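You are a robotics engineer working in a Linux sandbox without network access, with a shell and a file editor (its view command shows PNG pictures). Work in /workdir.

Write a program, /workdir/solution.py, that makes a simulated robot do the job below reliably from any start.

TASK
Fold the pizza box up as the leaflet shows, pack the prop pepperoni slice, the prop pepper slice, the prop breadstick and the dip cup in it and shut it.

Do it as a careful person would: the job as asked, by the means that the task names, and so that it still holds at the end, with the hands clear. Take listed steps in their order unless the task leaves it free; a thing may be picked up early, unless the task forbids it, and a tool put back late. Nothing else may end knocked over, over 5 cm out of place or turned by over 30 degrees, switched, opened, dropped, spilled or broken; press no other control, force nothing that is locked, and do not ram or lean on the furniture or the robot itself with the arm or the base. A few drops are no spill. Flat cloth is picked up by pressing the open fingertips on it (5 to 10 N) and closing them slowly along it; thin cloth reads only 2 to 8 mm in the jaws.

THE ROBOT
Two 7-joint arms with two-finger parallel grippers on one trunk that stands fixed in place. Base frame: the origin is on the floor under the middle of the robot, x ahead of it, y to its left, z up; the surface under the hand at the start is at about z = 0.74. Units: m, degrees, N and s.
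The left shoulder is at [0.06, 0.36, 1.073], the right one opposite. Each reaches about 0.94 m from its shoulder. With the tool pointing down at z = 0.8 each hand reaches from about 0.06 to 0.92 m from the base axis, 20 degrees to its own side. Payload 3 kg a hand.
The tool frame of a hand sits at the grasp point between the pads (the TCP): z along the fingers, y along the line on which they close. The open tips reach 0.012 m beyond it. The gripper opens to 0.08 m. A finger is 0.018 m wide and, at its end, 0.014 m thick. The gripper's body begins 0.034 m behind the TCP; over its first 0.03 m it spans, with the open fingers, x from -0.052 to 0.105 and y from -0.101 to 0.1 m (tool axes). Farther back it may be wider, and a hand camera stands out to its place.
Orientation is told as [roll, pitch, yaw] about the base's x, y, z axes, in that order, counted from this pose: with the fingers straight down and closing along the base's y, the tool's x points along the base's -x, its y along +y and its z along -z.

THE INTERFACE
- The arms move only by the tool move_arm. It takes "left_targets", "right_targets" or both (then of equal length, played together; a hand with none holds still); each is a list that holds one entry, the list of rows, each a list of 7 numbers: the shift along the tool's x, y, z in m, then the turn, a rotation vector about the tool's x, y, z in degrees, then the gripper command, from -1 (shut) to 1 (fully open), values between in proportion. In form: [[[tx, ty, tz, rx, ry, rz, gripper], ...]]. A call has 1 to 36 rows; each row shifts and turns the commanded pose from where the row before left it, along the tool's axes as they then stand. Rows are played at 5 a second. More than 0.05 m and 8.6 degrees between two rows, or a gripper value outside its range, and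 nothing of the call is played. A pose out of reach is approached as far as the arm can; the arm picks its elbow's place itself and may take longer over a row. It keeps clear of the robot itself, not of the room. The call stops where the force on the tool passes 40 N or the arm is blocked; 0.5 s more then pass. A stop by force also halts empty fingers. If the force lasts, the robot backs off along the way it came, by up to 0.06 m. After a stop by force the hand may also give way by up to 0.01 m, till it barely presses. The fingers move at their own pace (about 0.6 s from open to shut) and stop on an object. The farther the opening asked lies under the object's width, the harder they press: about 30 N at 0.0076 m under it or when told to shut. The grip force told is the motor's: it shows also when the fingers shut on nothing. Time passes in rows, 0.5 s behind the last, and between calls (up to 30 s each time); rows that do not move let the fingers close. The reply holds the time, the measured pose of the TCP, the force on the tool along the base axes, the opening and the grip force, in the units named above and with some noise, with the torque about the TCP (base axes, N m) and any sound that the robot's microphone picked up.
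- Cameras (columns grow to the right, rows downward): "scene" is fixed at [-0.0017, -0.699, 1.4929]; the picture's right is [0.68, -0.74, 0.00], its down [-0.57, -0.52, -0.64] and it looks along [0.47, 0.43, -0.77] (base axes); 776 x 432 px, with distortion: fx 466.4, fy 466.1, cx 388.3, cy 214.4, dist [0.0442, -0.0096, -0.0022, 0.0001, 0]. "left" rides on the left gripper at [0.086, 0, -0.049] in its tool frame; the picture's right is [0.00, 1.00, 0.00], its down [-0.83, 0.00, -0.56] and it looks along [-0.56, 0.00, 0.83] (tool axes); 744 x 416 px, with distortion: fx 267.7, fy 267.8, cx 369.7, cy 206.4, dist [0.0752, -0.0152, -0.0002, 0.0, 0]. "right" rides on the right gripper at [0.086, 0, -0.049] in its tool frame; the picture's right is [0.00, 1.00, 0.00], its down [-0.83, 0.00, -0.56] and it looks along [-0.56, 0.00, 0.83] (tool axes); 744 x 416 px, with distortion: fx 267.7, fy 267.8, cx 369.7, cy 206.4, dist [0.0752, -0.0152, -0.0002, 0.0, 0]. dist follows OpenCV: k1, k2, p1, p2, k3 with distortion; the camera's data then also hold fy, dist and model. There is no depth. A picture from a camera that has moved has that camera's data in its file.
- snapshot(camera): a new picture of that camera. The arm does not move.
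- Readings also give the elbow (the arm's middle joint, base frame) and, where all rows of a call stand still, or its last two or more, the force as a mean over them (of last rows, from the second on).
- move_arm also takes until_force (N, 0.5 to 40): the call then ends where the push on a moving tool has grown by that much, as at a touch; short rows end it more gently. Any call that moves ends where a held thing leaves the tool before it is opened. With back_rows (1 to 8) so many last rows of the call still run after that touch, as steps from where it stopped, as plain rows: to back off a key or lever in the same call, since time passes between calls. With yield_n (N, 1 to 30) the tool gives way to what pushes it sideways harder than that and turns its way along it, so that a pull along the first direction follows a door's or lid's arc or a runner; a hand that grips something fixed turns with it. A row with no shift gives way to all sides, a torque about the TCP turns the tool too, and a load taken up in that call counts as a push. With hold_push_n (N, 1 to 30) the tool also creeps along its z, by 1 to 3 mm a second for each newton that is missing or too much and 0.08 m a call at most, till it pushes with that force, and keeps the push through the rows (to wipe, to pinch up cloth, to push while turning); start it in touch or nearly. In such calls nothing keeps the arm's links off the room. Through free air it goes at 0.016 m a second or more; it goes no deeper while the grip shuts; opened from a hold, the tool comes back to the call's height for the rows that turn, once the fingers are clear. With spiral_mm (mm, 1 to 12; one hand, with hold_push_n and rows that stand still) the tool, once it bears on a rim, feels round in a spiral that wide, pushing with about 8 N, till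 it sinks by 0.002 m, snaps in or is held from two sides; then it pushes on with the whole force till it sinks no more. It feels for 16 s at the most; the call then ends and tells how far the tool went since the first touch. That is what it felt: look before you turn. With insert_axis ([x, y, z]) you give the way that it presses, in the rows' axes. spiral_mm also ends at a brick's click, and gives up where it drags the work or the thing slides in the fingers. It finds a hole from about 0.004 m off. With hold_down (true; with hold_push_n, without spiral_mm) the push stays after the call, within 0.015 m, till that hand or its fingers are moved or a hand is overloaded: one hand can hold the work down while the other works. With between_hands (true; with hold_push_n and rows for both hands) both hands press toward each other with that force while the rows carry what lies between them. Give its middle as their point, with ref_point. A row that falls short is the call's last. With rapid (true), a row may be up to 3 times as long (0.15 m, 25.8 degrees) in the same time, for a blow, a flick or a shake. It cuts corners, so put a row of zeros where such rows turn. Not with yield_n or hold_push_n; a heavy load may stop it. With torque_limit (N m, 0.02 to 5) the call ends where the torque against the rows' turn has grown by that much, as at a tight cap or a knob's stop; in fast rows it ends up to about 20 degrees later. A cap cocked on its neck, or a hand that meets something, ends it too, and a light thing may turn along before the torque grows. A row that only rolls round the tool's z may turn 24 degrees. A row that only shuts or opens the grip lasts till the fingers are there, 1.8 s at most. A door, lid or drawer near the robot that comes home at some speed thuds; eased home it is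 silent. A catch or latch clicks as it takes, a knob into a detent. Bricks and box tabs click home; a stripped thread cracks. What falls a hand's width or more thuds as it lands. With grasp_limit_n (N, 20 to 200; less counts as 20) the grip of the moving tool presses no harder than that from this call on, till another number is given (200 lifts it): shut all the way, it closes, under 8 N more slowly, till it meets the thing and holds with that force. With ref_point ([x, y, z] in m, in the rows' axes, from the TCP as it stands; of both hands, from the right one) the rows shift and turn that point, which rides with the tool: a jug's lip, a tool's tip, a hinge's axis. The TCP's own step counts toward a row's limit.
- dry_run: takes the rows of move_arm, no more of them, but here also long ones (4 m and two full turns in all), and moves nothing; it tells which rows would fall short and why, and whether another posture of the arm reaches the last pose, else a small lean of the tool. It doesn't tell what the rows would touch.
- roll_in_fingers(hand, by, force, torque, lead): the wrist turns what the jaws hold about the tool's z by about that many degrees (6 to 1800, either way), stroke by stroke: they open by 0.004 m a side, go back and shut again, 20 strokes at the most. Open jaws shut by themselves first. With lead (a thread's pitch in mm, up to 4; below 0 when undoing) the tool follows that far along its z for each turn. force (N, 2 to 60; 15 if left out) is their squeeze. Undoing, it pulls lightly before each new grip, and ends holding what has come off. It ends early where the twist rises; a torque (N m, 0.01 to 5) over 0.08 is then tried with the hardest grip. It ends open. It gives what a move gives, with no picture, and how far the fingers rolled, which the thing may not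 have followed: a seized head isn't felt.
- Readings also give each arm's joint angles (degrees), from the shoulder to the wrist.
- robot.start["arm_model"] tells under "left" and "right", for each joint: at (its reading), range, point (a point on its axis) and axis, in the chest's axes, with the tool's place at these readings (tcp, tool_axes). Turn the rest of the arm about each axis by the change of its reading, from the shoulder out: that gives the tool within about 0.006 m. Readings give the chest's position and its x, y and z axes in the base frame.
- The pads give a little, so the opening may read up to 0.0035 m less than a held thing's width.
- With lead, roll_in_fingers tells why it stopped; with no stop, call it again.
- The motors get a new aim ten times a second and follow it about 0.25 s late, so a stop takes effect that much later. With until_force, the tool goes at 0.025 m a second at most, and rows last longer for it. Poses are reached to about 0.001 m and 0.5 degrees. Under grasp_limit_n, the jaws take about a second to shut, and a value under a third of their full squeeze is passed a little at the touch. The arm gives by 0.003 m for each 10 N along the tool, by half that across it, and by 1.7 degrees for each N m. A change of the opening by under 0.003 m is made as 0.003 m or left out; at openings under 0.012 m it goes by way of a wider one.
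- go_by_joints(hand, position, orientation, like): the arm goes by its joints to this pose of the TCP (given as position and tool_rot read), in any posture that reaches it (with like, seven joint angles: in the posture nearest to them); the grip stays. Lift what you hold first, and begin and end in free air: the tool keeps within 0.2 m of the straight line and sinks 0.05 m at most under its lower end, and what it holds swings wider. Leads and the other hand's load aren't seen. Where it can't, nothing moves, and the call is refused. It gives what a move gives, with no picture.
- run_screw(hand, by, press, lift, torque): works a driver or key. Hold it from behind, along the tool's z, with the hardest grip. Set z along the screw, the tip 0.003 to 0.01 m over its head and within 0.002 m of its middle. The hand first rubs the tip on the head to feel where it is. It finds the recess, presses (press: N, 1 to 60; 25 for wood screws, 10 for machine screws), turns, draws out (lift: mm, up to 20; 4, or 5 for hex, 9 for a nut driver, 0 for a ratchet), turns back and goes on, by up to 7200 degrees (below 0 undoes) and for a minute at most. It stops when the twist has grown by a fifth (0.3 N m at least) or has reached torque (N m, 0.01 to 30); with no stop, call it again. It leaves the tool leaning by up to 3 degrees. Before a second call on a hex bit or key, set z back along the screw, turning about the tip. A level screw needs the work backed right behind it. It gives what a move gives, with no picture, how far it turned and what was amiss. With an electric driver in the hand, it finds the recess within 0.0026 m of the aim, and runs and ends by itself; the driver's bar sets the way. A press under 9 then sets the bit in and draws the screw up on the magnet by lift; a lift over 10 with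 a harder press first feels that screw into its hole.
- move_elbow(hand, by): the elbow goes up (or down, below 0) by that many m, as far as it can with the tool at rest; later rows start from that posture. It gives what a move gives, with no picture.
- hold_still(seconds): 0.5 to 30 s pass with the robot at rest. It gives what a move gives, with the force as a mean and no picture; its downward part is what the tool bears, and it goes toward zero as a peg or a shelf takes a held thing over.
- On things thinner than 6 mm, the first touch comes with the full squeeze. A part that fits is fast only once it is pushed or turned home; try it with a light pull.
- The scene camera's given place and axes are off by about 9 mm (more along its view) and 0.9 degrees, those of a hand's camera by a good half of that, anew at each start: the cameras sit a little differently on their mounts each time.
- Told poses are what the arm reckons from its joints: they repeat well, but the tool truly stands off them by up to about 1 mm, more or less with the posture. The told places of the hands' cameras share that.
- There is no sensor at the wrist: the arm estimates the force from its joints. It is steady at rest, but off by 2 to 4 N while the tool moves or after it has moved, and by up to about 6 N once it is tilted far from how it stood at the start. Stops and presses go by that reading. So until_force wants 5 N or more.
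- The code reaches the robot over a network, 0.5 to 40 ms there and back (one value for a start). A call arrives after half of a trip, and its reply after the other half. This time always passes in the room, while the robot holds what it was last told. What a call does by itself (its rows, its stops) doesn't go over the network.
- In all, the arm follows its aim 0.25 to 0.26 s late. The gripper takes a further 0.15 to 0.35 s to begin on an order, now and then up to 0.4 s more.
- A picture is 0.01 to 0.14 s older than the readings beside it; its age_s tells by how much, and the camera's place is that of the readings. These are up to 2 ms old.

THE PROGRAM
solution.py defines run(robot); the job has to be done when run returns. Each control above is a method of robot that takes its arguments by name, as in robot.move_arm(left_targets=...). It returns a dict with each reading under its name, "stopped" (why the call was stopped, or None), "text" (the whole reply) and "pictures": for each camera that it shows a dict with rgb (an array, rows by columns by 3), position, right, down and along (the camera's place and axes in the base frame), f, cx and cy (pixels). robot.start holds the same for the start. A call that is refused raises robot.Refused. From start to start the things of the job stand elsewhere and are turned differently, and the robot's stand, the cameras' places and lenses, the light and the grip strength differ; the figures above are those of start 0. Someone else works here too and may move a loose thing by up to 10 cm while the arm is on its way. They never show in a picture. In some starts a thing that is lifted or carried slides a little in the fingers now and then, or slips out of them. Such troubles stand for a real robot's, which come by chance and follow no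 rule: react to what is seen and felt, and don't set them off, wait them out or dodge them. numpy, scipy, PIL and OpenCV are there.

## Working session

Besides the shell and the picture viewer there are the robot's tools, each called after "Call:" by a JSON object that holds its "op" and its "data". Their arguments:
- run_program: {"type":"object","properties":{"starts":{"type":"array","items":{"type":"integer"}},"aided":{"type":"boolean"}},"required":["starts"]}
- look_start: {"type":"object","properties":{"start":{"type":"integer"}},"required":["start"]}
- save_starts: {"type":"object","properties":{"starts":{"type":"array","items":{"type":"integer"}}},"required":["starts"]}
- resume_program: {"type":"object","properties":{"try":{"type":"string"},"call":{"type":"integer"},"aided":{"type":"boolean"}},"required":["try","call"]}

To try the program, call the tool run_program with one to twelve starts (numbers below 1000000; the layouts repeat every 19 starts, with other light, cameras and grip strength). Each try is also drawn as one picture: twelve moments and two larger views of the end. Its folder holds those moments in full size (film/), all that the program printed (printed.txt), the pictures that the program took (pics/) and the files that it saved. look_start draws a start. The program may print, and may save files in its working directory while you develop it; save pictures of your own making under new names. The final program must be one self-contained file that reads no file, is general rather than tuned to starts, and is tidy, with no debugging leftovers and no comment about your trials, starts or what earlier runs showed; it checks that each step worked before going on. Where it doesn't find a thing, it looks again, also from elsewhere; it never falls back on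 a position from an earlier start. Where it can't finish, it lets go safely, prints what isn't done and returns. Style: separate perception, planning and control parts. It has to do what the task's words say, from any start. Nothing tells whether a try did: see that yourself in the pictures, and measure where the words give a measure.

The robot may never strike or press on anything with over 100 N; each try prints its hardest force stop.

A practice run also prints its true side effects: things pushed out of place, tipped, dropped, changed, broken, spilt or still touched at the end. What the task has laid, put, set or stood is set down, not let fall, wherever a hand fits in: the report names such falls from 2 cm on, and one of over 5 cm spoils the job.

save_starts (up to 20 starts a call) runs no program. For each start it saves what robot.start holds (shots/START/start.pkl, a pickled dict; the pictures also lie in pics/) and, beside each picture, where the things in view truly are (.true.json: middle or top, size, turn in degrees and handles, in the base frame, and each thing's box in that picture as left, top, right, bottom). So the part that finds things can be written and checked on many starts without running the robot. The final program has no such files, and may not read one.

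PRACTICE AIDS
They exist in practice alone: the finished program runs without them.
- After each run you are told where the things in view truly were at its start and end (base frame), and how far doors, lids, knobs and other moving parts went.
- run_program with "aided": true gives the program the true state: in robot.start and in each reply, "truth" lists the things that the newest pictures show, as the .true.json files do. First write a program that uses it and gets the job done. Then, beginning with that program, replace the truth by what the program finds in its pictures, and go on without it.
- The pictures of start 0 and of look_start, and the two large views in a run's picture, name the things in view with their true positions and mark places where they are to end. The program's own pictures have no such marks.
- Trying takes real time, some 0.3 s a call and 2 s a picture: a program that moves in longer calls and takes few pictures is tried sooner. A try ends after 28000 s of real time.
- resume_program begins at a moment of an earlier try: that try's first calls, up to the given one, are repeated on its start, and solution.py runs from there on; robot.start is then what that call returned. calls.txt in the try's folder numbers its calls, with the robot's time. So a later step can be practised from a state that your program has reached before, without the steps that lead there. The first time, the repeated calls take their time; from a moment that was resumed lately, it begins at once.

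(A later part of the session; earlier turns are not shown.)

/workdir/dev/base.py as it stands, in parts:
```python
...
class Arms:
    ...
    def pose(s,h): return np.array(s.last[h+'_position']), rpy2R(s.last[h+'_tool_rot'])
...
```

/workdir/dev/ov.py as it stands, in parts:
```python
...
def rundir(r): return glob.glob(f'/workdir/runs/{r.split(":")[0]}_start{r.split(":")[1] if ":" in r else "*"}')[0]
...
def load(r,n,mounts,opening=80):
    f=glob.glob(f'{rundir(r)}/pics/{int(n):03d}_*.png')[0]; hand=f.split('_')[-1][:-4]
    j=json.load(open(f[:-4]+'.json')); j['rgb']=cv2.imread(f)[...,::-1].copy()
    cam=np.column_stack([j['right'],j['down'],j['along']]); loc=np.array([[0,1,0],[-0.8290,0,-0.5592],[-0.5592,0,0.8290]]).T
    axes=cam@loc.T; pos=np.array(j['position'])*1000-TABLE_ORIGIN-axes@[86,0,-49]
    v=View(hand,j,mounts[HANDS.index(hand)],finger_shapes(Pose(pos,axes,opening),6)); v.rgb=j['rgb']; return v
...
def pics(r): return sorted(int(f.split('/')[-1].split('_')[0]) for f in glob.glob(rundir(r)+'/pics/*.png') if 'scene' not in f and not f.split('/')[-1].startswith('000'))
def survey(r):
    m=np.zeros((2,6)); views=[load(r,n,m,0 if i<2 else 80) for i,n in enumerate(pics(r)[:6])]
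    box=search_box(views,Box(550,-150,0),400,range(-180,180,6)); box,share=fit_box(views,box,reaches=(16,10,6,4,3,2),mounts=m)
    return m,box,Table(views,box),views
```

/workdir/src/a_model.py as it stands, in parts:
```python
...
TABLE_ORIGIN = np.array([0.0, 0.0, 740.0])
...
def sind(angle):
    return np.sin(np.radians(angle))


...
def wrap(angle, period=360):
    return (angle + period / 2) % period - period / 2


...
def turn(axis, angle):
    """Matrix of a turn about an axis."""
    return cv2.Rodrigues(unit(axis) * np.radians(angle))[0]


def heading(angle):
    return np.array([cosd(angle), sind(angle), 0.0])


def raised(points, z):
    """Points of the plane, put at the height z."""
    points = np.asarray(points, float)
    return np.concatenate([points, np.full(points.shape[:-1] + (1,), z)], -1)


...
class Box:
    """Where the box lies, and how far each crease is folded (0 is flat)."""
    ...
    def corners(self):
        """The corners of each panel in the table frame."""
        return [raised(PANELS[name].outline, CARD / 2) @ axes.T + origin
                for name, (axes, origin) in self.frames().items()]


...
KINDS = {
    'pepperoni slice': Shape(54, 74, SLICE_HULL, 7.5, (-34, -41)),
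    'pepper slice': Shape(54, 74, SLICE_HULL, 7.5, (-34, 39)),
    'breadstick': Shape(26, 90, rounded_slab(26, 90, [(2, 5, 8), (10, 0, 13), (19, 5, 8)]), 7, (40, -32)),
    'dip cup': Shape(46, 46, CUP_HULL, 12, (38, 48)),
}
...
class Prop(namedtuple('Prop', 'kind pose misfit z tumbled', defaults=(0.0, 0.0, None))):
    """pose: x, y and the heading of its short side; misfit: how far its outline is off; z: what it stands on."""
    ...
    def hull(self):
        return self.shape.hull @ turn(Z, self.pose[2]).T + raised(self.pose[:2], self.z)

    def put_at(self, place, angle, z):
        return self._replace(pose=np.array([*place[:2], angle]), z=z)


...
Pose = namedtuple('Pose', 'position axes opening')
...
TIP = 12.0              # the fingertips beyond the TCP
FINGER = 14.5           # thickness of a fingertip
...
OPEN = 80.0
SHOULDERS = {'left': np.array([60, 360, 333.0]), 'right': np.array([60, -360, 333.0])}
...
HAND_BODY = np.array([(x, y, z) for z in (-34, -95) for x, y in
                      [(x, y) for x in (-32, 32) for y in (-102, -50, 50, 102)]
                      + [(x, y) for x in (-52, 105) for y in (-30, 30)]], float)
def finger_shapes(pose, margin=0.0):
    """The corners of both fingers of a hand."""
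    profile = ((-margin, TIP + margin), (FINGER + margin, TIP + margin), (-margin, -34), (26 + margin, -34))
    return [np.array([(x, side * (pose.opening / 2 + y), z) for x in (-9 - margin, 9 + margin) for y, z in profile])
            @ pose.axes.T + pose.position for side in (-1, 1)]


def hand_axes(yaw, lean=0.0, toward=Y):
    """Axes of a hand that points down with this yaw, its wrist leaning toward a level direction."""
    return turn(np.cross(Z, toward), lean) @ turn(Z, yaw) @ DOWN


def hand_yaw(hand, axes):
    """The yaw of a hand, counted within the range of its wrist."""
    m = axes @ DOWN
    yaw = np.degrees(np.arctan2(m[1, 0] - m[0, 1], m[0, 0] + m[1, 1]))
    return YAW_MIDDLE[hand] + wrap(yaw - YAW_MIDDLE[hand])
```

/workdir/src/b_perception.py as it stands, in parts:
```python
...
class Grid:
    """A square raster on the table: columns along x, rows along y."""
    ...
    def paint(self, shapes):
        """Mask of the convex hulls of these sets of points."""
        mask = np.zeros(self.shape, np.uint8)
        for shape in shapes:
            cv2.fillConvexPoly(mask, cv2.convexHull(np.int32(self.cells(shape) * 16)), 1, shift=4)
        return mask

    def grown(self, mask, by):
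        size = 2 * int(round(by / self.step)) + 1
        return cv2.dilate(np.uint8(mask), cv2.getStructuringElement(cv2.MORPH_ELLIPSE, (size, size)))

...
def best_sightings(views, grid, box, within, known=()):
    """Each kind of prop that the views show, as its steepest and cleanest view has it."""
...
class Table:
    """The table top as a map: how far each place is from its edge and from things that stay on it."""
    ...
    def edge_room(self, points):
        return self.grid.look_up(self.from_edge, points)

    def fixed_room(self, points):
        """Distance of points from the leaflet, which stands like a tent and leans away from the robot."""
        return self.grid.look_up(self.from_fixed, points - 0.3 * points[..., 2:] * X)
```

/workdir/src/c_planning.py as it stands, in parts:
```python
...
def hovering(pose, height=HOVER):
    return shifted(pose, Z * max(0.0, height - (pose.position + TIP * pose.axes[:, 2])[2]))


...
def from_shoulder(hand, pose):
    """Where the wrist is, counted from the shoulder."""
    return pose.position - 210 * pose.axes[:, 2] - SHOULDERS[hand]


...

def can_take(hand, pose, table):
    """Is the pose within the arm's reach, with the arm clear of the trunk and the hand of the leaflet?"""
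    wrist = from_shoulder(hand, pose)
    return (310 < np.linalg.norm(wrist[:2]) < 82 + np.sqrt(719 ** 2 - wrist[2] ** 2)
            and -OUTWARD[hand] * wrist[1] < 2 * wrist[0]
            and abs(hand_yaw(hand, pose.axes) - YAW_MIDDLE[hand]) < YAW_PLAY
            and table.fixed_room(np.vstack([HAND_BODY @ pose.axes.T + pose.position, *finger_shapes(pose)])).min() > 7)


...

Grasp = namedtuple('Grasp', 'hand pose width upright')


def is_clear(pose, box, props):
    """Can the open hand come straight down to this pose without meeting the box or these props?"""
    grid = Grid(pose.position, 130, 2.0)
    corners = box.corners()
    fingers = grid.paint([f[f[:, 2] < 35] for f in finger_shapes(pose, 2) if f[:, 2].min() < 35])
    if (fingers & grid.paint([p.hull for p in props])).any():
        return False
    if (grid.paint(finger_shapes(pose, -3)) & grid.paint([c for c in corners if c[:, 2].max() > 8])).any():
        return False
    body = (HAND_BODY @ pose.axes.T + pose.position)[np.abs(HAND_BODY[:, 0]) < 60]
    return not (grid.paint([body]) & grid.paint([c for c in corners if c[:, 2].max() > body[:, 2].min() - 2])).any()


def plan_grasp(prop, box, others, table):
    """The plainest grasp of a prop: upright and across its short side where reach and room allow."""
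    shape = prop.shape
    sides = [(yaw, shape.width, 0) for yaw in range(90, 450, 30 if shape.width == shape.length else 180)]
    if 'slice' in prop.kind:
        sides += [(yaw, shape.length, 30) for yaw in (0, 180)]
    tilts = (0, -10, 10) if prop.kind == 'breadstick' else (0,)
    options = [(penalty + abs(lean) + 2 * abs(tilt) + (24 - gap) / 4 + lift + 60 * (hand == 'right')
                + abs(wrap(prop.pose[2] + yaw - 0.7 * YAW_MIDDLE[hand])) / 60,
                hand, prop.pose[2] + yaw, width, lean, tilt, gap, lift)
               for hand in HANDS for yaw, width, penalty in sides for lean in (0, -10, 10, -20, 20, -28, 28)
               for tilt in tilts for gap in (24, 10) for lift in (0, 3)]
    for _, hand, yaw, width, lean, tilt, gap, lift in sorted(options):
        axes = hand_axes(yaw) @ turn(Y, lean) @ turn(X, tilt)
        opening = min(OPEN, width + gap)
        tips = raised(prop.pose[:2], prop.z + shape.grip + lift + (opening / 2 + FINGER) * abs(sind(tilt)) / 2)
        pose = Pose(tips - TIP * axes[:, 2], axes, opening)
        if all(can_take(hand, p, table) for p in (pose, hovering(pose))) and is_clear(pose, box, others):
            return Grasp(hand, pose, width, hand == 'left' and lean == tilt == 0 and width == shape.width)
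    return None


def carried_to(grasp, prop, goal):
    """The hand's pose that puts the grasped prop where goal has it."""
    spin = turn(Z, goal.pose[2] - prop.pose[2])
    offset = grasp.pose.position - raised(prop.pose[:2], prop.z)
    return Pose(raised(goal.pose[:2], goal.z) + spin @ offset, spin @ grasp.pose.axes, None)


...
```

```bash
cd /workdir && ls dev runs/100_start113 | head -120; ls runs/100_start113/pics | tail -12; sed -n 1,110p src/a_model.py
```

```text
dev:
base.py
build.py
e1.py
e10.py
e11.py
e12.py
e2.py
e3.py
e4.py
e5.py
e6.py
e7.py
e8.py
e9.py
e_sides.py
ed.py
f.sh
final_099.py
final_100.py
fold.py
gap.py
geo.py
hook.py
kin.py
lay.py
lint.py
mos.py
ov.py
p_data.py
p_dry.py
p_firm.py
p_k.py
p_lock.py
p_probe.py
p_repinch.py
p_snap.py
p_t.py
p_tumble.py
packed.py
push_all.py
push_sim.py
show.py
st.py
t1.py
t105.py
t2.py
t3.py
t4.py
t_disc.py
t_inbox.py
t_ring.py
t_tumble.py
tab.py
tabs.py
tools.py
tr.py

runs/100_start113:
calls.txt
film
film.png
pics
printed.txt
solution.py
446_left.json
446_left.png
455_left.json
455_left.png
456_right.json
456_right.png
458_left.json
458_left.png
467_left.json
467_left.png
468_right.json
468_right.png
"""Fold a flat pizza box as its leaflet shows, pack four props in it and shut it.

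Lengths are in mm, angles in degrees and forces in N. The table frame is the robot's base
frame lifted to the table top. The box frame sits under the middle of the box's bottom:
v points from the lid to the front wall, u away from the robot once the box is at its
working place, z up.

Parts: geometry and models, perception, planning, control, the job.
"""
from collections import namedtuple

import cv2
import numpy as np
from scipy.optimize import least_squares
from scipy.spatial.transform import Rotation


class Setback(Exception):
    """A step did not go as planned; it may be tried again after a new look."""


class Unfinished(Exception):
    """The job cannot be taken any further."""


class Unseen(Unfinished):
    """A prop is not to be found."""


# ======================================================================================
# Geometry and models
# ======================================================================================

X, Y, Z = np.eye(3)
TABLE_ORIGIN = np.array([0.0, 0.0, 740.0])
HANDS = ('left', 'right')


def sind(angle):
    return np.sin(np.radians(angle))


def cosd(angle):
    return np.cos(np.radians(angle))


def wrap(angle, period=360):
    return (angle + period / 2) % period - period / 2


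def unit(vector):
    vector = np.asarray(vector, float)
    return vector / np.linalg.norm(vector, axis=-1, keepdims=True)


def turn(axis, angle):
    """Matrix of a turn about an axis."""
    return cv2.Rodrigues(unit(axis) * np.radians(angle))[0]


def heading(angle):
    return np.array([cosd(angle), sind(angle), 0.0])


def raised(points, z):
    """Points of the plane, put at the height z."""
    points = np.asarray(points, float)
    return np.concatenate([points, np.full(points.shape[:-1] + (1,), z)], -1)


CARD = 2.8              # thickness; the creases turn about its middle
SIDE_U = 91.5           # crease of a side wall
END_V = 96.5            # creases of the front wall and the back wall
EAR_V = 93.2            # crease of an ear
WALL = 51.2             # height of a wall
ROLL = 6.7              # strip on top of the doubled front wall
WING_U, WING = 86.9, 42.4
FLAP_V, FLAP = -331.0, 43.0
BLANK_MIDDLE = np.array([0.0, -88.0, 0.0])

Panel = namedtuple('Panel', 'parent crease outward outline')


def make_panels():
    """The panels of the blank, parents first, with their convex outlines as they lie flat."""
    def mirrored(half):
        return half + [(-u, v) for u, v in half[::-1]]

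    panels = {}

    def add(name, parent, crease, outward, outline):
        outline = np.array(outline, float)
        if cv2.contourArea(np.float32(outline), oriented=True) < 0:
            outline = outline[::-1]
        panels[name] = Panel(parent, raised(crease, CARD / 2), outward, outline)

    add('bottom', None, (0, 0), None, mirrored([(SIDE_U, -END_V), (SIDE_U, END_V)]))
    add('front wall', 'bottom', (0, END_V), Y, mirrored([(92.5, END_V), (92.5, 147.7)]))
    add('wall top', 'front wall', (0, 147.7), Y, mirrored([(89, 147.7), (89, 154.4)]))
    add('inner wall', 'wall top', (0, 154.4), Y, mirrored([(88.7, 154.4), (86.3, 202)]))
    add('back wall', 'bottom', (0, -END_V), -Y, mirrored([(92.5, -147.5), (92.5, -END_V)]))
    add('lid', 'back wall', (0, -147.5), -Y, mirrored([(WING_U, FLAP_V), (WING_U, -147.5)]))
    add('flap', 'lid', (0, FLAP_V), -Y, mirrored([(71, FLAP_V - FLAP), (82, FLAP_V)]))
    for side, s in (('near', -1), ('far', 1)):
        edge = SIDE_U + WALL
        add(f'{side} wall', 'bottom', (s * SIDE_U, 0), s * X,
            [(s * u, v) for u, v in ((SIDE_U, -EAR_V), (edge, -EAR_V), (edge, EAR_V), (SIDE_U, EAR_V))])
        for end, e in (('back', -1), ('front', 1)):
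            add(f'{side} {end} ear', f'{side} wall', (0, e * EAR_V), e * Y,
                [(s * u, e * v) for u, v in ((95, EAR_V), (140.5, EAR_V), (140.5, 132), (130.5, 152.3), (95, 152.3))])
```

```bash
cd /workdir && cat dev/build.py; cat dev/ov.py; cat dev/hook.py 2>/dev/null | head -120
```

```text
#!/usr/bin/env python
"""build.py final | build.py dev [stop=N] [resume=RUN:N] [patch=file]"""
import sys,glob,pickle,zlib,base64,os
src=''.join(open(f).read() for f in sorted(glob.glob('/workdir/src/*.py')))
if sys.argv[1]=='dev':
    o=dict(a.split('=') for a in sys.argv[2:])
    hook=open('/workdir/dev/hook.py').read(); res='None'
    if 'resume' in o:
        r,*k,n=o['resume'].split(':'); d=glob.glob(f'/workdir/runs/{r}_start{k[0] if k else "*"}')[0]
        st=pickle.load(open(f'{d}/state_{n}.pkl','rb')); st['table']=pickle.load(open(f'{d}/table.pkl','rb'))
        res=repr(base64.b64encode(zlib.compress(pickle.dumps(st))).decode()); print(os.path.basename(d),n,'step',st['step'])
    hook=hook.replace("pickle.load(open(RESUME,'rb'))","pickle.loads(__import__('zlib').decompress(__import__('base64').b64decode(RESUME)))")
    src+=hook+f"STOP={o.get('stop',99)}\nTRIES={o.get('tries',99)}\nFULL={o.get('full',1)}\n"+(open('/workdir/dev/'+o['patch']).read() if 'patch' in o else '')+f"\nRESUME={res}\n"
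compile(src,'solution.py','exec'); open('/workdir/solution.py','w').write(src); print(src.count('\n'),'lines')
"""ov.py RUN STATE pic... : load views, helper for overlays"""
import sys,glob,json,pickle,cv2,numpy as np
G={}
exec(''.join(open(f).read() for f in sorted(glob.glob('/workdir/src/*.py'))),G); globals().update({k:v for k,v in G.items() if not k.startswith('__')})
np.set_printoptions(precision=1,suppress=True,linewidth=200)
def rundir(r): return glob.glob(f'/workdir/runs/{r.split(":")[0]}_start{r.split(":")[1] if ":" in r else "*"}')[0]
def state(r,n):
    st=pickle.load(open(f'{rundir(r)}/state_{n}.pkl','rb')); st['box']=Box(*st['pose'],st['angles']); return st
def table(r):
    t=Table.__new__(Table); t.__dict__.update(pickle.load(open(f'{rundir(r)}/table.pkl','rb'))); t.grid=Grid((550,-100),800,4.0); return t
def load(r,n,mounts,opening=80):
    f=glob.glob(f'{rundir(r)}/pics/{int(n):03d}_*.png')[0]; hand=f.split('_')[-1][:-4]
    j=json.load(open(f[:-4]+'.json')); j['rgb']=cv2.imread(f)[...,::-1].copy()
    cam=np.column_stack([j['right'],j['down'],j['along']]); loc=np.array([[0,1,0],[-0.8290,0,-0.5592],[-0.5592,0,0.8290]]).T
    axes=cam@loc.T; pos=np.array(j['position'])*1000-TABLE_ORIGIN-axes@[86,0,-49]
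    v=View(hand,j,mounts[HANDS.index(hand)],finger_shapes(Pose(pos,axes,opening),6)); v.rgb=j['rgb']; return v
def overlay(v,box,scale=3,crop=None,reach=2.5):
    im=cv2.resize(v.rgb[...,::-1],None,fx=scale,fy=scale,interpolation=cv2.INTER_CUBIC)
    e=EDGES.visible(v,box)
    if e:
        off,found=measure_edges(v,e,reach)
        for p,f,o in zip(e.pixels,found,off): cv2.circle(im,tuple(np.int32((p+0.5)*scale)),1,(0,200,0) if f and abs(o)<1.3 else (0,0,255),-1)
        if crop is None:
            lo,hi=e.pixels.min(0)-12,e.pixels.max(0)+12; crop=(*np.maximum(lo,0),*hi)
    if crop is not None:
        a=np.int32(np.array(crop)*scale); im=im[a[1]:a[3],a[0]:a[2]]
    return im
def save(ims,f='/workdir/v/a.png',w=1500):
    h=max(i.shape[0] for i in ims); im=np.hstack([cv2.copyMakeBorder(i,0,h-i.shape[0],0,4,0) for i in ims])
    if im.shape[1]>w: im=cv2.resize(im,None,fx=w/im.shape[1],fy=w/im.shape[1],interpolation=cv2.INTER_AREA)
    cv2.imwrite(f,im)
def pics(r): return sorted(int(f.split('/')[-1].split('_')[0]) for f in glob.glob(rundir(r)+'/pics/*.png') if 'scene' not in f and not f.split('/')[-1].startswith('000'))
def survey(r):
    m=np.zeros((2,6)); views=[load(r,n,m,0 if i<2 else 80) for i,n in enumerate(pics(r)[:6])]
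    box=search_box(views,Box(550,-150,0),400,range(-180,180,6)); box,share=fit_box(views,box,reaches=(16,10,6,4,3,2),mounts=m)
    return m,box,Table(views,box),views


# ---- development hook ----
import pickle, time, traceback, os
np.set_printoptions(precision=1, suppress=True, linewidth=200)
TN={'left side':'far wall','right side':'near wall','left front ear':'far front ear','right front ear':'near front ear','left back ear':'far back ear','right back ear':'near back ear','front wall':'front wall','wall top':'wall top','inner wall':'inner wall','back wall':'back wall','lid':'lid','left lid wing':'far wing','right lid wing':'near wing','lid flap':'flap'}
AB=dict(zip(TN.values(),'FS NS FFE NFE FBE NBE Fr Top In Bk Lid FW NW Fl'.split()))
TP={'far wall':(91.5,0),'near wall':(-91.5,0),'front wall':(0,96.5),'back wall':(0,-96.5),'lid':(0,-147.5),'wall top':(0,147.7),'inner wall':(0,154.4),'flap':(0,-330),'far wing':(86.9,-239.5),'near wing':(-86.9,-239.5),
 'far back ear':(117.7,-93.2),'near back ear':(-117.7,-93.2),'far front ear':(117.7,93.2),'near front ear':(-117.7,93.2)}
class Spy:
    def __init__(s,r,n0=0):
        s.r=r; s.start=r.start; s.Refused=r.Refused; s.n=n0; s.th={}; s.ang=dict.fromkeys(CREASES,0.); s.log=[]; s.w={}; s.trace=[]; s.clock=0; s.told={}; s.aided='truth' in r.start
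    def __getattr__(s,name):
        f=getattr(s.r,name)
        def g(**kw):
            o=f(**kw); s.n+=1
            if name=='snapshot':
                for t in o.get('truth',[]):
                    s.th[t['name']]=t
                    if t['name'][10:] in TN and 'now' in t: s.ang[TN[t['name'][10:]]]=t['now']
                s.log.append((s.n,kw['camera'],o.get('truth'),dict(s.w)))
            else:
                s.clock=o.get('clock',s.clock); s.w={k:v for k,v in o.items() if k.startswith(('left_','right_'))}
                fr=[x for x in traceback.extract_stack()[:-1] if x.name not in ('touch','move','move_both','grip','wait','knead','<module>')][-1]
                n=s.n; ch=''
                if s.aided and FULL:
                    for t in s.r.dry_run(left_targets=[[[0.]*7]]).get('truth',[]):
                        k=TN.get(t['name'][10:])
                        if k and 'now' in t:
                            s.ang[k]=t['now']
                            if abs(t['now']-s.told.get(k,0))>1.5: s.told[k]=t['now']; ch+=f" {AB[k]}={t['now']:.0f}"
                        elif 'centre' in t and (t['name']=='pizza box' or not t['name'].startswith(('pizza','leaf'))):
                            c=np.array([*(np.array(t['centre'])*1000-TABLE_ORIGIN),t.get('yaw',0)]); k=t['name'].replace('prop ','')[:9]
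                            if np.abs(wrap(c-s.told.get(k,0*c))).max()>1.5: s.told[k]=c; ch+=f" {k}{np.int32(np.round(c))}"
                    s.n+=1
                s.trace.append(f"{n} {fr.name}:{fr.lineno} t={s.clock:.0f} "+' '.join(f"{h[0]} {np.array(o[h+'_position'])*1000-TABLE_ORIGIN} F{np.array(o[h+'_force'])} w{o[h+'_gripper_width']*1000:.1f}" for h in HANDS)+' J'+' '.join(str(np.int32(np.round(o[h+'_joint angles']))).replace('  ',' ').replace('  ',' ') for h in HANDS)+ch+' '+' | '.join(l for l in o['text'].split('\n') if l.strip() and not l.startswith(('left_','right_','clock','chest','right joints','left joints','stops so far')))[:200])
            return o
        return g
    def true_box(s):
        b0=Box(0,0,0,s.ang); fr=b0.frames(); a=[];b=[]
        for n,t in s.th.items():
            k=TN.get(n[10:])
            if n=='pizza box': a.append((0,0)); b.append(t['centre'][:2])
            elif k and 'pivot' in t: R,o=fr[PANELS[k].parent]; a.append((R@[*TP[k],1.4]+o)[:2]); b.append(t['pivot'][:2])
        if len(a)<3: return None
        a=np.array(a,float); b=np.array(b)*1000; a0=a-a.mean(0); b0=b-b.mean(0)
        y=np.degrees(np.arctan2((a0[:,0]*b0[:,1]-a0[:,1]*b0[:,0]).sum(),(a0*b0).sum()))
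        return Box(*(b.mean(0)-turn(Z,y)[:2,:2]@a.mean(0)),y,s.ang)
def note(line): open('looks.txt','a').write(line+'\n')
def run(robot):
    st=pickle.load(open(RESUME,'rb')) if RESUME else None
    spy=Spy(robot,st['n'] if st else 0); t0=time.time()
    if st: spy.start=spy.hold_still(seconds=0.5); spy.ang=st['ang']
    job=Job(spy); cur=[0]; shown={}; shares=[]
    if st:
        job.arms.mounts[:]=st['mounts']; job.box=Box(*st['pose'],st['angles']); job.table=Table.__new__(Table); job.table.__dict__.update(st['table']); job.table.grid=Grid((550,-100),800,4.0)
        job.hands.table=job.table; job.places=working_places(job.table); job.props={k:Prop(*p) for k,p in st['props'].items()}; job.packed=set(st['packed']); job.props.update({k:Prop(*p,CARD) for k,p in st['packed'].items()} if isinstance(st['packed'],dict) else {}); job.arms.clicks=st['clicks']
        shown.update(job.box.angles)
    def save():
        tb={k:(np.float16(v) if k.startswith('from') else v) for k,v in job.table.__dict__.items() if k!='grid'}
        if not os.path.exists('table.pkl'): pickle.dump(tb,open('table.pkl','wb'))
        pickle.dump(dict(n=spy.n,ang=spy.ang,mounts=job.arms.mounts,pose=job.box.pose,angles=job.box.angles,props={k:tuple(p) for k,p in job.props.items()},packed=set(job.packed),clicks=job.arms.clicks,step=cur[0]),open(f'state_{spy.n}.pkl','wb'))
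    def report(tag):
        tb=spy.true_box(); b=job.box
        ch=[c for c in CREASES if abs(b.angles[c]-shown.get(c,0))>8 or (tb and abs(b.angles[c]-tb.angles[c])>12)]; shown.update({c:b.angles[c] for c in ch})
        line=f"#{spy.n} t{spy.clock:.0f} {tag} q{shares[-1] if shares else 0:.2f} {b.pose}"+(f" err{b.pose-tb.pose} " if tb else ' ')+' '.join(f"{AB[c]}={b.angles[c]:.0f}"+(f"/{tb.angles[c]:.0f}" if tb else '') for c in ch)
        note(line)
        save()
    look,est=job.look,job.estimate
    def estimate(*a):
        r=est(*a); shares.append(r[1]); return r
    def look2(*c,**k):
        spy.th={}; look(*c,**k); report('')
    job.look,job.estimate=look2,estimate
    park=job.park
    def park2(kind,grasp):
        prop=job.props[kind]; park(kind,grasp); note(f'  park {kind[:9]} {prop.pose}->{job.props[kind].pose[:2]}'+('' if grasp.upright else f' {grasp.hand} lean w{grasp.width}'))
    job.park=park2
    bo=job.hands.back_off
    def bo2():
        note('   SETBACK '+spy.trace[-1][:400]); bo()
    job.hands.back_off=bo2
    ach=job.achieve
    job.achieve=lambda what,is_done,action,creases=(),tries=4: ach(what,is_done,action,creases,min(tries,TRIES) if creases else tries)
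    pi=job.put_in; job.put_in=lambda k: None if k in job.packed else pi(k)
    PATCH(job,spy)
    steps=job.steps()
    try:
        for i,(name,step) in enumerate(steps):
            if st and i<st['step']: continue
            cur[0]=i; step(); cur[0]=i+1
            if i<2: report(name[:4]+f' mounts {job.arms.mounts.ravel()}'*(i==1)+f' places {job.places[0][0]}'*(i==0))
            else: save()
            if i==STOP: break
        else: print('ALL DONE')
    except (Setback,Unfinished) as e:
        print('STOPPED',name,':',e); job.hands.back_off()
    except SystemExit: pass
    except Exception: print(traceback.format_exc()[-1200:])
    print(f'clicks {job.arms.clicks} cpu {time.process_time():.0f} real {time.time()-t0:.0f}s')
    open('trace.txt','w').write('\n'.join(spy.trace)); pickle.dump(spy.log,open('truth.pkl','wb'))
def PATCH(job,spy): pass
```

```bash
cd /workdir && cat dev/kin.py; cat dev/p_dry.py; sed -n 110,330p src/a_model.py | grep -n "SHOULDERS\|YAW_\|def hand_axes\|def hand_yaw\|HAND_BODY\|KINDS\|Shape" ; cat > dev/t113.py <<'E'
import sys; sys.path.insert(0,'/workdir/dev')
from ov import *
r='100:113'
m,box,tb,views=survey(r)
print(box.pose)
for n in pics(r)[-14:]:
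    f=glob.glob(f'{rundir(r)}/pics/{n:03d}_*.json')[0]; j=json.load(open(f))
    cam=np.column_stack([j['right'],j['down'],j['along']]); loc=np.array([[0,1,0],[-0.8290,0,-0.5592],[-0.5592,0,0.8290]]).T
    axes=cam@loc.T; pos=np.array(j['position'])*1000-TABLE_ORIGIN-axes@[86,0,-49]
    hand=f.split('_')[-1][:-5]
    print(n,hand,pos,axes[:,2]*100,hand_yaw(hand,axes),from_shoulder(hand,Pose(pos,axes,80)))
E
python dev/t113.py
```

```text
import pickle,numpy as np,re,glob
from scipy.spatial.transform import Rotation as Rot
S=pickle.load(open('/workdir/shots/3/start.pkl','rb')); M=S['arm_model']
def fk(h,q):
    m=M[h]; P=np.array(m['point'])*1000+[0,0,333]; A=np.array(m['axis']); R=np.eye(3); t=np.zeros(3); pts=[];ax=[]
    for p,a,d in zip(P,A,np.array(q)-m['at']):
        pw=R@p+t; aw=R@a; aw/=np.linalg.norm(aw); pts.append(pw); ax.append(aw); Q=Rot.from_rotvec(aw*np.radians(d)).as_matrix(); R=Q@R; t=Q@(t-pw)+pw
    tcp=R@(np.array(m['tcp'])*1000+[0,0,333])+t; T=R@np.array(m['tool_axes']).T
    return dict(sh=pts[0],el=pts[3],wr=pts[4],top=tcp-207*T[:,2],fl=pts[6],tcp=tcp,T=T,pts=pts,ax=ax)
def sd(a,b,c,d):
    s=np.linspace(0,1,41)[:,None]; return np.linalg.norm((a+s*(b-a))[:,None]-(c+s*(d-c))[None],axis=2).min()
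SEG=[('el','wr'),('wr','top'),('wr','fl'),('wr','tcp'),('top','fl'),('fl','tcp')]
def table(l,r): return np.array([[sd(l[a],l[b],r[c],r[d]) for c,d in SEG] for a,b in SEG])
def lines(run):
    for l in open(glob.glob(f'/workdir/runs/{run}_*')[0]+'/trace.txt'):
        m=re.search(r' J\[([^\]]*)\] \[([^\]]*)\]',l)
        if m: yield int(l.split()[0]),l,fk('left',[float(x) for x in m[1].split()]),fk('right',[float(x) for x in m[2].split()])
if __name__=='__main__':
    np.set_printoptions(precision=0,suppress=True,linewidth=200)
    for run in ('067','070'):
        for n,t,l,r in lines(run):
            if 'other arm' in t or (run=='067' and n in (134,136,137)):
                print(run,n,'BLOCK' if 'other arm' in t else 'ok'); print(' L',*[f'{k}{l[k]}' for k in ('el','wr','top','tcp')]); print(' R',*[f'{k}{r[k]}' for k in ('el','wr','top','tcp')]); print(table(l,r)[[0,1,4]][:,[0,1,4]].tolist().__repr__() if 0 else table(l,r)[[0,1,4]][:,[0,1,4]].ravel())
import re
def dry(job,spy,plan):
    n=max(len(w) for w in plan.values()); kw={}
    for h,w in plan.items():
        at=job.arms.command[h]; rows=[]
        for q in list(w)+[w[-1]]*(n-len(w)):
            rows.append([float(x) for x in (*(at.axes.T@(q.position-at.position)/1000),*Rotation.from_matrix(at.axes.T@q.axes).as_rotvec(degrees=True),(40 if q.opening is None else q.opening)/40-1)]); at=q
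        kw[h+'_targets']=[rows]
    t=spy.r.dry_run(**kw)['text']
    return sorted({int(x) for x in re.findall(r'row (\d+)',t)}),t
def PATCH(job,spy):
    def scan():
        global fit_box
        fit_box=lambda v,b,**k:(b,1)
        for z in ():
            at=job.arms.command['right']; xs=list(range(400,230,-10))
            bad,t=dry(job,spy,{'right':[Pose(np.array([x,-360,z]),hand_axes(0),None) for x in xs]}); print('min r',z,xs[bad[0]-1]-60 if bad else '<')
        for name,pose in (('near wall',(420,-62,0)),('near wall',(500,-110,0)),('near wall',(540,-110,0)),('far wall',(420,-62,0)),('far wall',(500,-110,0)),('far wall',(540,-110,0)),('near wing',(445,98,0)),('near wing',(500,60,0)),('near wing',(540,110,0)),('far wing',(445,98,0)),('far wing',(500,60,0)),('far wing',(540,110,0))):
          try:
            b=Box(*pose); f=FOLDS[name]; c=Crease(b,name); pp=pin_pose(b,f.pin); e=f.height
            job.hands.go(viewing_poses(b),b); job.hands.line_up(b,{f.hand:c.pad(e+8,130),f.pin.hand:pp}); job.hands.hover(f.pin.hand,pp,b)
            o=[]; over,away=c.bending(f.peak); w=job.arms.command[f.hand]; sg=OUTWARD[f.hand]
            for q in (c.pad(e+8,20),c.pad(e-6,0),c.pad(e*.6,35),over[0],over[14],over[-1],away[-1]):
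                dv=list(range(60,-61,-10))
                bad,t=dry(job,spy,{f.pin.hand:[pp],f.hand:[upright(f.hand,hovering(shifted(q,sg*120*b.axes[:,1]+30*X))),shifted(q,sg*70*b.axes[:,1])]+[shifted(q,sg*d*b.axes[:,1]) for d in dv]})
                o.append((-dv[bad[0]-3] if bad[0]>2 else 'X') if bad else '>'); o[-1]=str(o[-1])+('r' if bad and 'other arm' not in t else '')
            print(name,pose,' '.join(o),np.int32(job.arms.reading[f.pin.hand+'_joint angles']))
            job.arms.lift(f.pin.hand)
          except Setback as ex: print(name,pose,ex,spy.trace[-1][-170:])
        raise Unfinished('end')
    job.fold_sides=scan
69:Shape = namedtuple('Shape', 'width length hull grip slot')
72:KINDS = {
73:    'pepperoni slice': Shape(54, 74, SLICE_HULL, 7.5, (-34, -41)),
74:    'pepper slice': Shape(54, 74, SLICE_HULL, 7.5, (-34, 39)),
75:    'breadstick': Shape(26, 90, rounded_slab(26, 90, [(2, 5, 8), (10, 0, 13), (19, 5, 8)]), 7, (40, -32)),
76:    'dip cup': Shape(46, 46, CUP_HULL, 12, (38, 48)),
79:    'on its side': Shape(26, 46, (CUP_HULL - 13 * Z) @ turn(Y, 79).T + 20 * Z, 12, (38, 48)),
80:    'on its lid': Shape(46, 46, 26 * Z - CUP_HULL, 6, (38, 48)),
89:        return TUMBLED_CUP[self.tumbled] if self.tumbled else KINDS[self.kind]
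106:SHOULDERS = {'left': np.array([60, 360, 333.0]), 'right': np.array([60, -360, 333.0])}
107:YAW_MIDDLE, YAW_PLAY = {'left': -68, 'right': 68}, 150
108:HAND_BODY = np.array([(x, y, z) for z in (-34, -95) for x, y in
120:def hand_axes(yaw, lean=0.0, toward=Y):
125:def hand_yaw(hand, axes):
129:    return YAW_MIDDLE[hand] + wrap(yaw - YAW_MIDDLE[hand])
[ 521.9 -143.1    9.8]
418 left [405.5 229.5 239.1] [   0.4    0.6 -100. ] 1.15569110035716 [ 344.6 -131.7  116.1]
419 right [ 416.3 -287.7  291.4] [   0.    0. -100.] 1.1927341746098534 [356.3  72.2 168.4]
421 left [859.3 183.5 140.1] [ 43.8 -17.6 -88.1] -21.54664799930228 [ 707.3 -139.6   -7.8]
430 left [404.4 228.8 237.6] [   0.5    0.7 -100. ] 1.270498274630711 [ 343.3 -132.6  114.5]
431 right [ 416.1 -289.   291.4] [  -0.    0. -100.] 1.1919120030172365 [356.1  70.9 168.4]
433 left [859.8 183.9 139.3] [ 44.  -16.9 -88.2] -21.519071365896536 [ 707.4 -140.6   -8.5]
442 left [406.1 231.8 240.3] [   0.4   -0.2 -100. ] 1.1088854481653811 [ 345.2 -127.8  117.3]
443 right [ 416.6 -288.3  292.1] [   0.    0. -100.] 1.1601325678302032 [356.5  71.7 169.1]
446 left [858.7 182.8 140.6] [ 43.8 -17.1 -88.3] -21.209151972317073 [ 706.8 -141.4   -7.1]
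455 left [405.7 229.1 238.9] [   0.4    0.1 -100. ] 1.3029756804283181 [ 344.8 -131.1  115.9]
456 right [ 416.1 -287.9  291.3] [   0.7   -0.2 -100. ] 1.1886419613232135 [354.6  72.6 168.3]
458 left [859.7 183.5 139.9] [ 43.7 -17.4 -88.2] -21.46382756093692 [ 707.9 -139.9   -7.8]
467 left [405.3 230.1 238.5] [   0.7    0.1 -100. ] 1.2742962458186469 [ 343.8 -130.1  115.5]
468 right [ 415.6 -288.4  290.9] [  -0.2    0.  -100. ] 1.1684939675423607 [356.   71.6 167.9]
```

```bash
cd /workdir && sed -n 165,275p src/a_model.py; grep -n "class Table" -A62 src/b_perception.py
```

```text
def rounded_slab(width, length, layers):
    """Hull points of a solid made of rounded rectangles: (height, inset, corner radius) each."""
    points = []
    for z, inset, radius in layers:
        for angle in np.arange(7.5, 360, 15):
            way = heading(angle)
            half = np.array([width / 2, length / 2, 0]) - (inset + radius) * (X + Y)
            points.append(np.sign(way) * half + radius * way + z * Z)
    return np.array(points)


# grip: how far over the prop's underside the fingertips take it; slot: its place in the box
Shape = namedtuple('Shape', 'width length hull grip slot')
SLICE_HULL = rounded_slab(54, 73.5, [(0, 0, 6), (15, 0, 6)])
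CUP_HULL = rounded_slab(46, 46, [(0, 5, 18), (26, 0, 23)])
KINDS = {
    'pepperoni slice': Shape(54, 74, SLICE_HULL, 7.5, (-34, -41)),
    'pepper slice': Shape(54, 74, SLICE_HULL, 7.5, (-34, 39)),
    'breadstick': Shape(26, 90, rounded_slab(26, 90, [(2, 5, 8), (10, 0, 13), (19, 5, 8)]), 7, (40, -32)),
    'dip cup': Shape(46, 46, CUP_HULL, 12, (38, 48)),
}
TUMBLED_CUP = {
    'on its side': Shape(26, 46, (CUP_HULL - 13 * Z) @ turn(Y, 79).T + 20 * Z, 12, (38, 48)),
    'on its lid': Shape(46, 46, 26 * Z - CUP_HULL, 6, (38, 48)),
}


class Prop(namedtuple('Prop', 'kind pose misfit z tumbled', defaults=(0.0, 0.0, None))):
    """pose: x, y and the heading of its short side; misfit: how far its outline is off; z: what it stands on."""

    @property
    def shape(self):
        return TUMBLED_CUP[self.tumbled] if self.tumbled else KINDS[self.kind]

    @property
    def hull(self):
        return self.shape.hull @ turn(Z, self.pose[2]).T + raised(self.pose[:2], self.z)

    def put_at(self, place, angle, z):
        return self._replace(pose=np.array([*place[:2], angle]), z=z)


# A hand's pose. opening None leaves the fingers as they are.
Pose = namedtuple('Pose', 'position axes opening')
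DOWN = np.diag([-1.0, 1.0, -1.0])
TIP = 12.0              # the fingertips beyond the TCP
FINGER = 14.5           # thickness of a fingertip
CORNER = 4.0            # radius of its corners
OPEN = 80.0
SHOULDERS = {'left': np.array([60, 360, 333.0]), 'right': np.array([60, -360, 333.0])}
YAW_MIDDLE, YAW_PLAY = {'left': -68, 'right': 68}, 150
HAND_BODY = np.array([(x, y, z) for z in (-34, -95) for x, y in
                      [(x, y) for x in (-32, 32) for y in (-102, -50, 50, 102)]
                      + [(x, y) for x in (-52, 105) for y in (-30, 30)]], float)


def finger_shapes(pose, margin=0.0):
    """The corners of both fingers of a hand."""
    profile = ((-margin, TIP + margin), (FINGER + margin, TIP + margin), (-margin, -34), (26 + margin, -34))
    return [np.array([(x, side * (pose.opening / 2 + y), z) for x in (-9 - margin, 9 + margin) for y, z in profile])
            @ pose.axes.T + pose.position for side in (-1, 1)]


def hand_axes(yaw, lean=0.0, toward=Y):
    """Axes of a hand that points down with this yaw, its wrist leaning toward a level direction."""
    return turn(np.cross(Z, toward), lean) @ turn(Z, yaw) @ DOWN


def hand_yaw(hand, axes):
    """The yaw of a hand, counted within the range of its wrist."""
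    m = axes @ DOWN
    yaw = np.degrees(np.arctan2(m[1, 0] - m[0, 1], m[0, 0] + m[1, 1]))
    return YAW_MIDDLE[hand] + wrap(yaw - YAW_MIDDLE[hand])
412:class Table:
413-    """The table top as a map: how far each place is from its edge and from things that stay on it."""
414-
415-    def __init__(self, views, box):
416-        self.grid = grid = Grid((550, -100), 800, 4.0)
417-        tints, usable = map(np.array, zip(*[view.from_above(grid) for view in views]))
418-        seen, bare = usable.sum(0), (usable & (tints > TABLE_TINT)).sum(0)
419-        top = cv2.morphologyEx(np.uint8(2 * bare > np.maximum(seen, 2)), cv2.MORPH_OPEN, np.ones((3, 3), np.uint8))
420-        contours = cv2.findContours(top, cv2.RETR_EXTERNAL, cv2.CHAIN_APPROX_SIMPLE)[0]
421-        corners = grid.places(cv2.boxPoints(cv2.minAreaRect(max(contours, key=cv2.contourArea))))
422-        self.from_edge = grid.distance(1 - grid.paint([corners]))
423-        blank = grid.grown(grid.paint(box.corners()), 12)
424-        covered = np.uint8((self.from_edge > 12) & (seen > 0) & (bare == 0) & (blank == 0))
425-        self.fixed = cv2.morphologyEx(covered, cv2.MORPH_OPEN, np.ones((23, 23), np.uint8))
426-        self.from_fixed = grid.distance(self.fixed)
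427-
428-    def edge_room(self, points):
429-        return self.grid.look_up(self.from_edge, points)
430-
431-    def fixed_room(self, points):
432-        """Distance of points from the leaflet, which stands like a tent and leans away from the robot."""
433-        return self.grid.look_up(self.from_fixed, points - 0.3 * points[..., 2:] * X)
```

```bash
cd /workdir && cat > dev/t_far0.py <<'E'
import sys; sys.path.insert(0,'/workdir/dev')
from ov import *
from multiprocessing import Pool
def one(s):
    r=('099' if s<112 else '100')+f':{s}'
    m,box,tb,views=survey(r)
    seen=best_sightings(views,Grid((550,50),560,1.5),box,tb.edge_room(Grid((550,50),560,1.5).points)>4,[])
    pts=tb.grid.points[tb.from_edge>1]
    return s,dict(table={k:v for k,v in tb.__dict__.items() if k!='grid'},box=box.pose,props={k:tuple(p) for k,p in seen.items() if k in KINDS}),pts.min(0),pts.max(0)
with Pool(6) as p: R=p.map(one,range(100,119))
pickle.dump({s:d for s,d,_,_ in R},open('/workdir/dev/layouts.pkl','wb'))
for s,d,lo,hi in R: print(s,lo,hi,[int(np.linalg.norm(raised(p[1][:2],18)-SHOULDERS['left'])) for p in d['props'].values()])
E
nproc; time python dev/t_far0.py
```

```text
2
100 [ 230. -784.] [1018.  304.] [569, 670, 761, 768]
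101 [ 278. -780.] [1066.  356.] [681, 636, 785, 928]
102 [ 230. -732.] [1018.  460.] [519, 647, 727, 762]
103 [ 326. -788.] [1114.  412.] [692, 780, 871, 880]
104 [ 278. -820.] [1066.  356.] [662, 729, 777, 870]
105 [ 178. -816.] [966. 304.] [702, 600, 710, 797]
106 [ 330. -792.] [1114.  352.] [632, 805, 813, 773]
107 [ 226. -816.] [1018.  304.] [621, 631, 841, 797]
108 [ 178. -784.] [974. 408.] [637, 528, 774, 816]
109 [ 178. -788.] [970. 308.] [582, 670, 716, 490]
110 [ 230. -796.] [1022.  356.] [614, 727, 683, 740]
111 [ 230. -788.] [1014.  308.] [664, 593, 769, 770]
112 [ 382. -684.] [1150.  508.] [768, 877, 592, 742]
113 [ 278. -784.] [1066.  356.] [766, 880, 815, 893]
114 [ 178. -796.] [970. 356.] [522, 509, 701, 754]
115 [ 274. -796.] [1074.  356.] [625, 649, 758, 772]
116 [ 330. -680.] [1110.  504.] [536, 676, 715, 870]
117 [ 278. -684.] [1062.  504.] [541, 666, 783, 573]
118 [ 230. -736.] [1018.  456.] [566, 454, 729, 604]
real	0m33.574s
user	1m2.832s
sys	0m2.681s
```

```bash
cd /workdir && cat > dev/t_far.py <<'E'
import sys; sys.path.insert(0,'/workdir/dev')
from ov import *
from multiprocessing import Pool
L=pickle.load(open('/workdir/dev/layouts.pkl','rb'))
def one(s):
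    d=L[s]; t=Table.__new__(Table); t.__dict__.update(d['table']); t.grid=Grid((550,-100),800,4.0)
    rng=np.random.default_rng(s); props={k:Prop(*p) for k,p in d['props'].items()}; out=[]
    far=Box(200,-600,0)
    for k,p in props.items():
        if np.linalg.norm(raised(p.pose[:2],18)-SHOULDERS['left'])<760: out+=[(s,k,None,'near',0)]*40; continue
        n=0
        while n<40:
            q=p.put_at(p.pose[:2]+(heading(rng.uniform(0,360))*rng.uniform(40,100))[:2],p.pose[2],0.0)
            oth=[o for kk,o in props.items() if kk!=k]
            if t.edge_room(q.hull).min()<4 or t.fixed_room(q.hull).min()<25 or min(np.linalg.norm(o.hull[:,None,:2]-q.hull[None,:,:2],axis=2).min() for o in oth)<20 or min(np.linalg.norm(o.pose[:2]-q.pose[:2]) for o in oth)<70: continue
            n+=1
            g=plan_grasp(q,far,oth,t)
            D=min(np.linalg.norm(raised(q.pose[:2],18)-S) for S in SHOULDERS.values())
            out.append((s,k,q.pose,'none' if g is None else 'ok',D))
    return out
with Pool(2) as p: R=sum(p.map(one,sorted(L)),[])
bad=[r for r in R if r[3]=='none']
print(len(R),'none',len(bad),'beyond 975',sum(r[4]>975 for r in R),'beyond 960',sum(r[4]>960 for r in R),'beyond 940',sum(r[4]>940 for r in R))
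import collections
for key in sorted({r[:2] for r in bad}): print(key,sorted(int(r[4]) for r in bad if r[:2]==key))
E
time python dev/t_far.py
```

```text
3040 none 54 beyond 975 7 beyond 960 15 beyond 940 35
(101, 'pepper slice') [938, 940, 947, 952, 958, 958, 965, 967, 969, 981, 984, 986, 993, 998, 1008, 1020]
(103, 'breadstick') [917, 922, 926]
(104, 'pepperoni slice') [915, 919, 923, 932]
(107, 'breadstick') [894, 900, 900, 903, 919, 925]
(111, 'breadstick') [713]
(112, 'pepper slice') [947, 956]
(113, 'breadstick') [813, 813, 816, 823, 836, 860, 862, 863, 868]
(113, 'pepperoni slice') [951, 954, 957, 958, 968, 972]
(116, 'pepperoni slice') [944, 944, 946, 958, 960, 961, 961]
real	0m3.647s
user	0m5.986s
sys	0m0.103s
```

```bash
cd /workdir && cp -r src dev/src_100 && python - <<'E'
import sys; sys.path.insert(0,'/workdir/dev'); from ed import *
sub(C,'''def can_take(hand, pose, table):
    """Is the pose within the arm's reach, with the arm clear of the trunk and the hand of the leaflet?"""
    wrist = from_shoulder(hand, pose)
    return (310 < np.linalg.norm(wrist[:2]) < 82 + np.sqrt(719 ** 2 - wrist[2] ** 2)
''','''def stretch(hand, pose):
    """How far the end of the forearm, which lies 88 mm off the hand's axis, has to be from the shoulder."""
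    wrist = from_shoulder(hand, pose) @ pose.axes
    return np.hypot(np.linalg.norm(wrist[:2]) - 88, wrist[2])


def can_take(hand, pose, table):
    """Is the pose within the arm's reach, with the arm clear of the trunk and the hand of the leaflet?"""
    wrist = from_shoulder(hand, pose)
    return (np.linalg.norm(wrist[:2]) > 310 and stretch(hand, pose) < ARM_LENGTH
''')
sub(A,'''YAW_MIDDLE, YAW_PLAY =''','''ARM_LENGTH = 713.0      # from the shoulder to the end of the forearm, all but straight
YAW_MIDDLE, YAW_PLAY =''')
sub(C,'''    body = (HAND_BODY @ pose.axes.T + pose.position)[np.abs(HAND_BODY[:, 0]) < 60]
    return not''','''    body = HAND_BODY @ pose.axes.T + pose.position
    low = body[body[:, 2] < 28]
    if len(low) and (low[:, 2].min() < -2 or (grid.grown(grid.paint([low]), 15) & taken).any()):
        return False
    body = body[np.abs(HAND_BODY[:, 0]) < 60]
    return not''')
sub(C,'''    corners = box.corners()
    fingers = grid.paint([f[f[:, 2] < 35] for f in finger_shapes(pose, 2) if f[:, 2].min() < 35])
    if (fingers & grid.paint([p.hull for p in props])).any():''','''    corners, taken = box.corners(), grid.paint([p.hull for p in props])
    if (grid.paint([f[f[:, 2] < 35] for f in finger_shapes(pose, 2) if f[:, 2].min() < 35]) & taken).any():''')
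a=open(C).read(); i=a.index('def plan_grasp'); j=a.index('def carried_to')
a=a[:i]+'''def grasp_sides(prop):
    """The ways to put the fingers on a prop: yaw, width, how far off its middle, and how unwelcome that is."""
    shape = prop.shape
    if shape.width == shape.length:
        return [(yaw, shape.width, 0, 0) for yaw in range(0, 360, 30)]
    sides = [(yaw, shape.width, shape.length, 0) for yaw in (90, 270)]
    if 'slice' in prop.kind:
        sides += [(yaw, shape.length, shape.width, 30) for yaw in (0, 180)]
    return [(yaw, width, share * extent, penalty + 160 * abs(share))
            for yaw, width, extent, penalty in sides for share in ((0,) if prop.tumbled else (0, -0.3, 0.3))]


def plan_grasp(prop, box, others, table):
    """The plainest grasp of a prop: upright and across its short side where reach and room allow."""
    shape = prop.shape
    tilts = (0, -10, 10) if prop.kind == 'breadstick' else (0,)
    options = [(penalty + abs(lean) + 2 * abs(tilt) + (24 - gap) / 4 + lift + 60 * (hand == 'right')
                + abs(wrap(prop.pose[2] + yaw - 0.7 * YAW_MIDDLE[hand])) / 60,
                hand, prop.pose[2] + yaw, width, off, lean, tilt, gap, lift)
               for hand in HANDS for yaw, width, off, penalty in grasp_sides(prop) for lean in GRASP_LEANS
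               for tilt in tilts for gap in (24, 10) for lift in (0, 3)]
    for _, hand, yaw, width, off, lean, tilt, gap, lift in sorted(options):
        axes = hand_axes(yaw) @ turn(Y, lean) @ turn(X, tilt)
        opening = min(OPEN, width + gap)
        tips = raised(prop.pose[:2], prop.z + shape.grip + lift + (opening / 2 + FINGER) * abs(sind(tilt)) / 2)
        pose = Pose(tips + off * heading(yaw) - TIP * axes[:, 2], axes, opening)
        if all(can_take(hand, p, table) for p in (pose, hovering(pose))) and is_clear(pose, box, others):
            return Grasp(hand, pose, width, hand == 'left' and off == lean == tilt == 0 and width == shape.width)
    return None


'''+a[j:]
a=a.replace("""Grasp = namedtuple('Grasp', 'hand pose width upright')
""","""Grasp = namedtuple('Grasp', 'hand pose width upright')
GRASP_LEANS = (0, -10, 10, -20, 20, -28, 28, -36, 36, -44, 44)
""")
open(C,'w').write(a)
E
time python dev/t_far.py; grep -n "def paint" -A12 src/b_perception.py
```

```text
3040 none 32 beyond 975 7 beyond 960 15 beyond 940 35
(101, 'pepper slice') [965, 967, 969, 981, 984, 986, 993, 998, 1008, 1020]
(103, 'breadstick') [917]
(104, 'pepperoni slice') [919, 923, 932]
(107, 'breadstick') [894, 900, 900, 903, 919, 925]
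(108, 'dip cup') [908]
(113, 'breadstick') [813, 813, 816, 823, 836, 860]
(113, 'pepperoni slice') [968, 972]
(116, 'pepperoni slice') [960, 961, 961]
87:    def paint(self, shapes):
88-        """Mask of the convex hulls of these sets of points."""
89-        mask = np.zeros(self.shape, np.uint8)
90-        for shape in shapes:
91-            cv2.fillConvexPoly(mask, cv2.convexHull(np.int32(self.cells(shape) * 16)), 1, shift=4)
92-        return mask
93-
94-    def grown(self, mask, by):
95-        size = 2 * int(round(by / self.step)) + 1
96-        return cv2.dilate(np.uint8(mask), cv2.getStructuringElement(cv2.MORPH_ELLIPSE, (size, size)))
97-
98-    def distance(self, mask):
99-        """Distance of each cell from the mask."""
real	0m7.389s
user	0m12.768s
sys	0m0.093s
```

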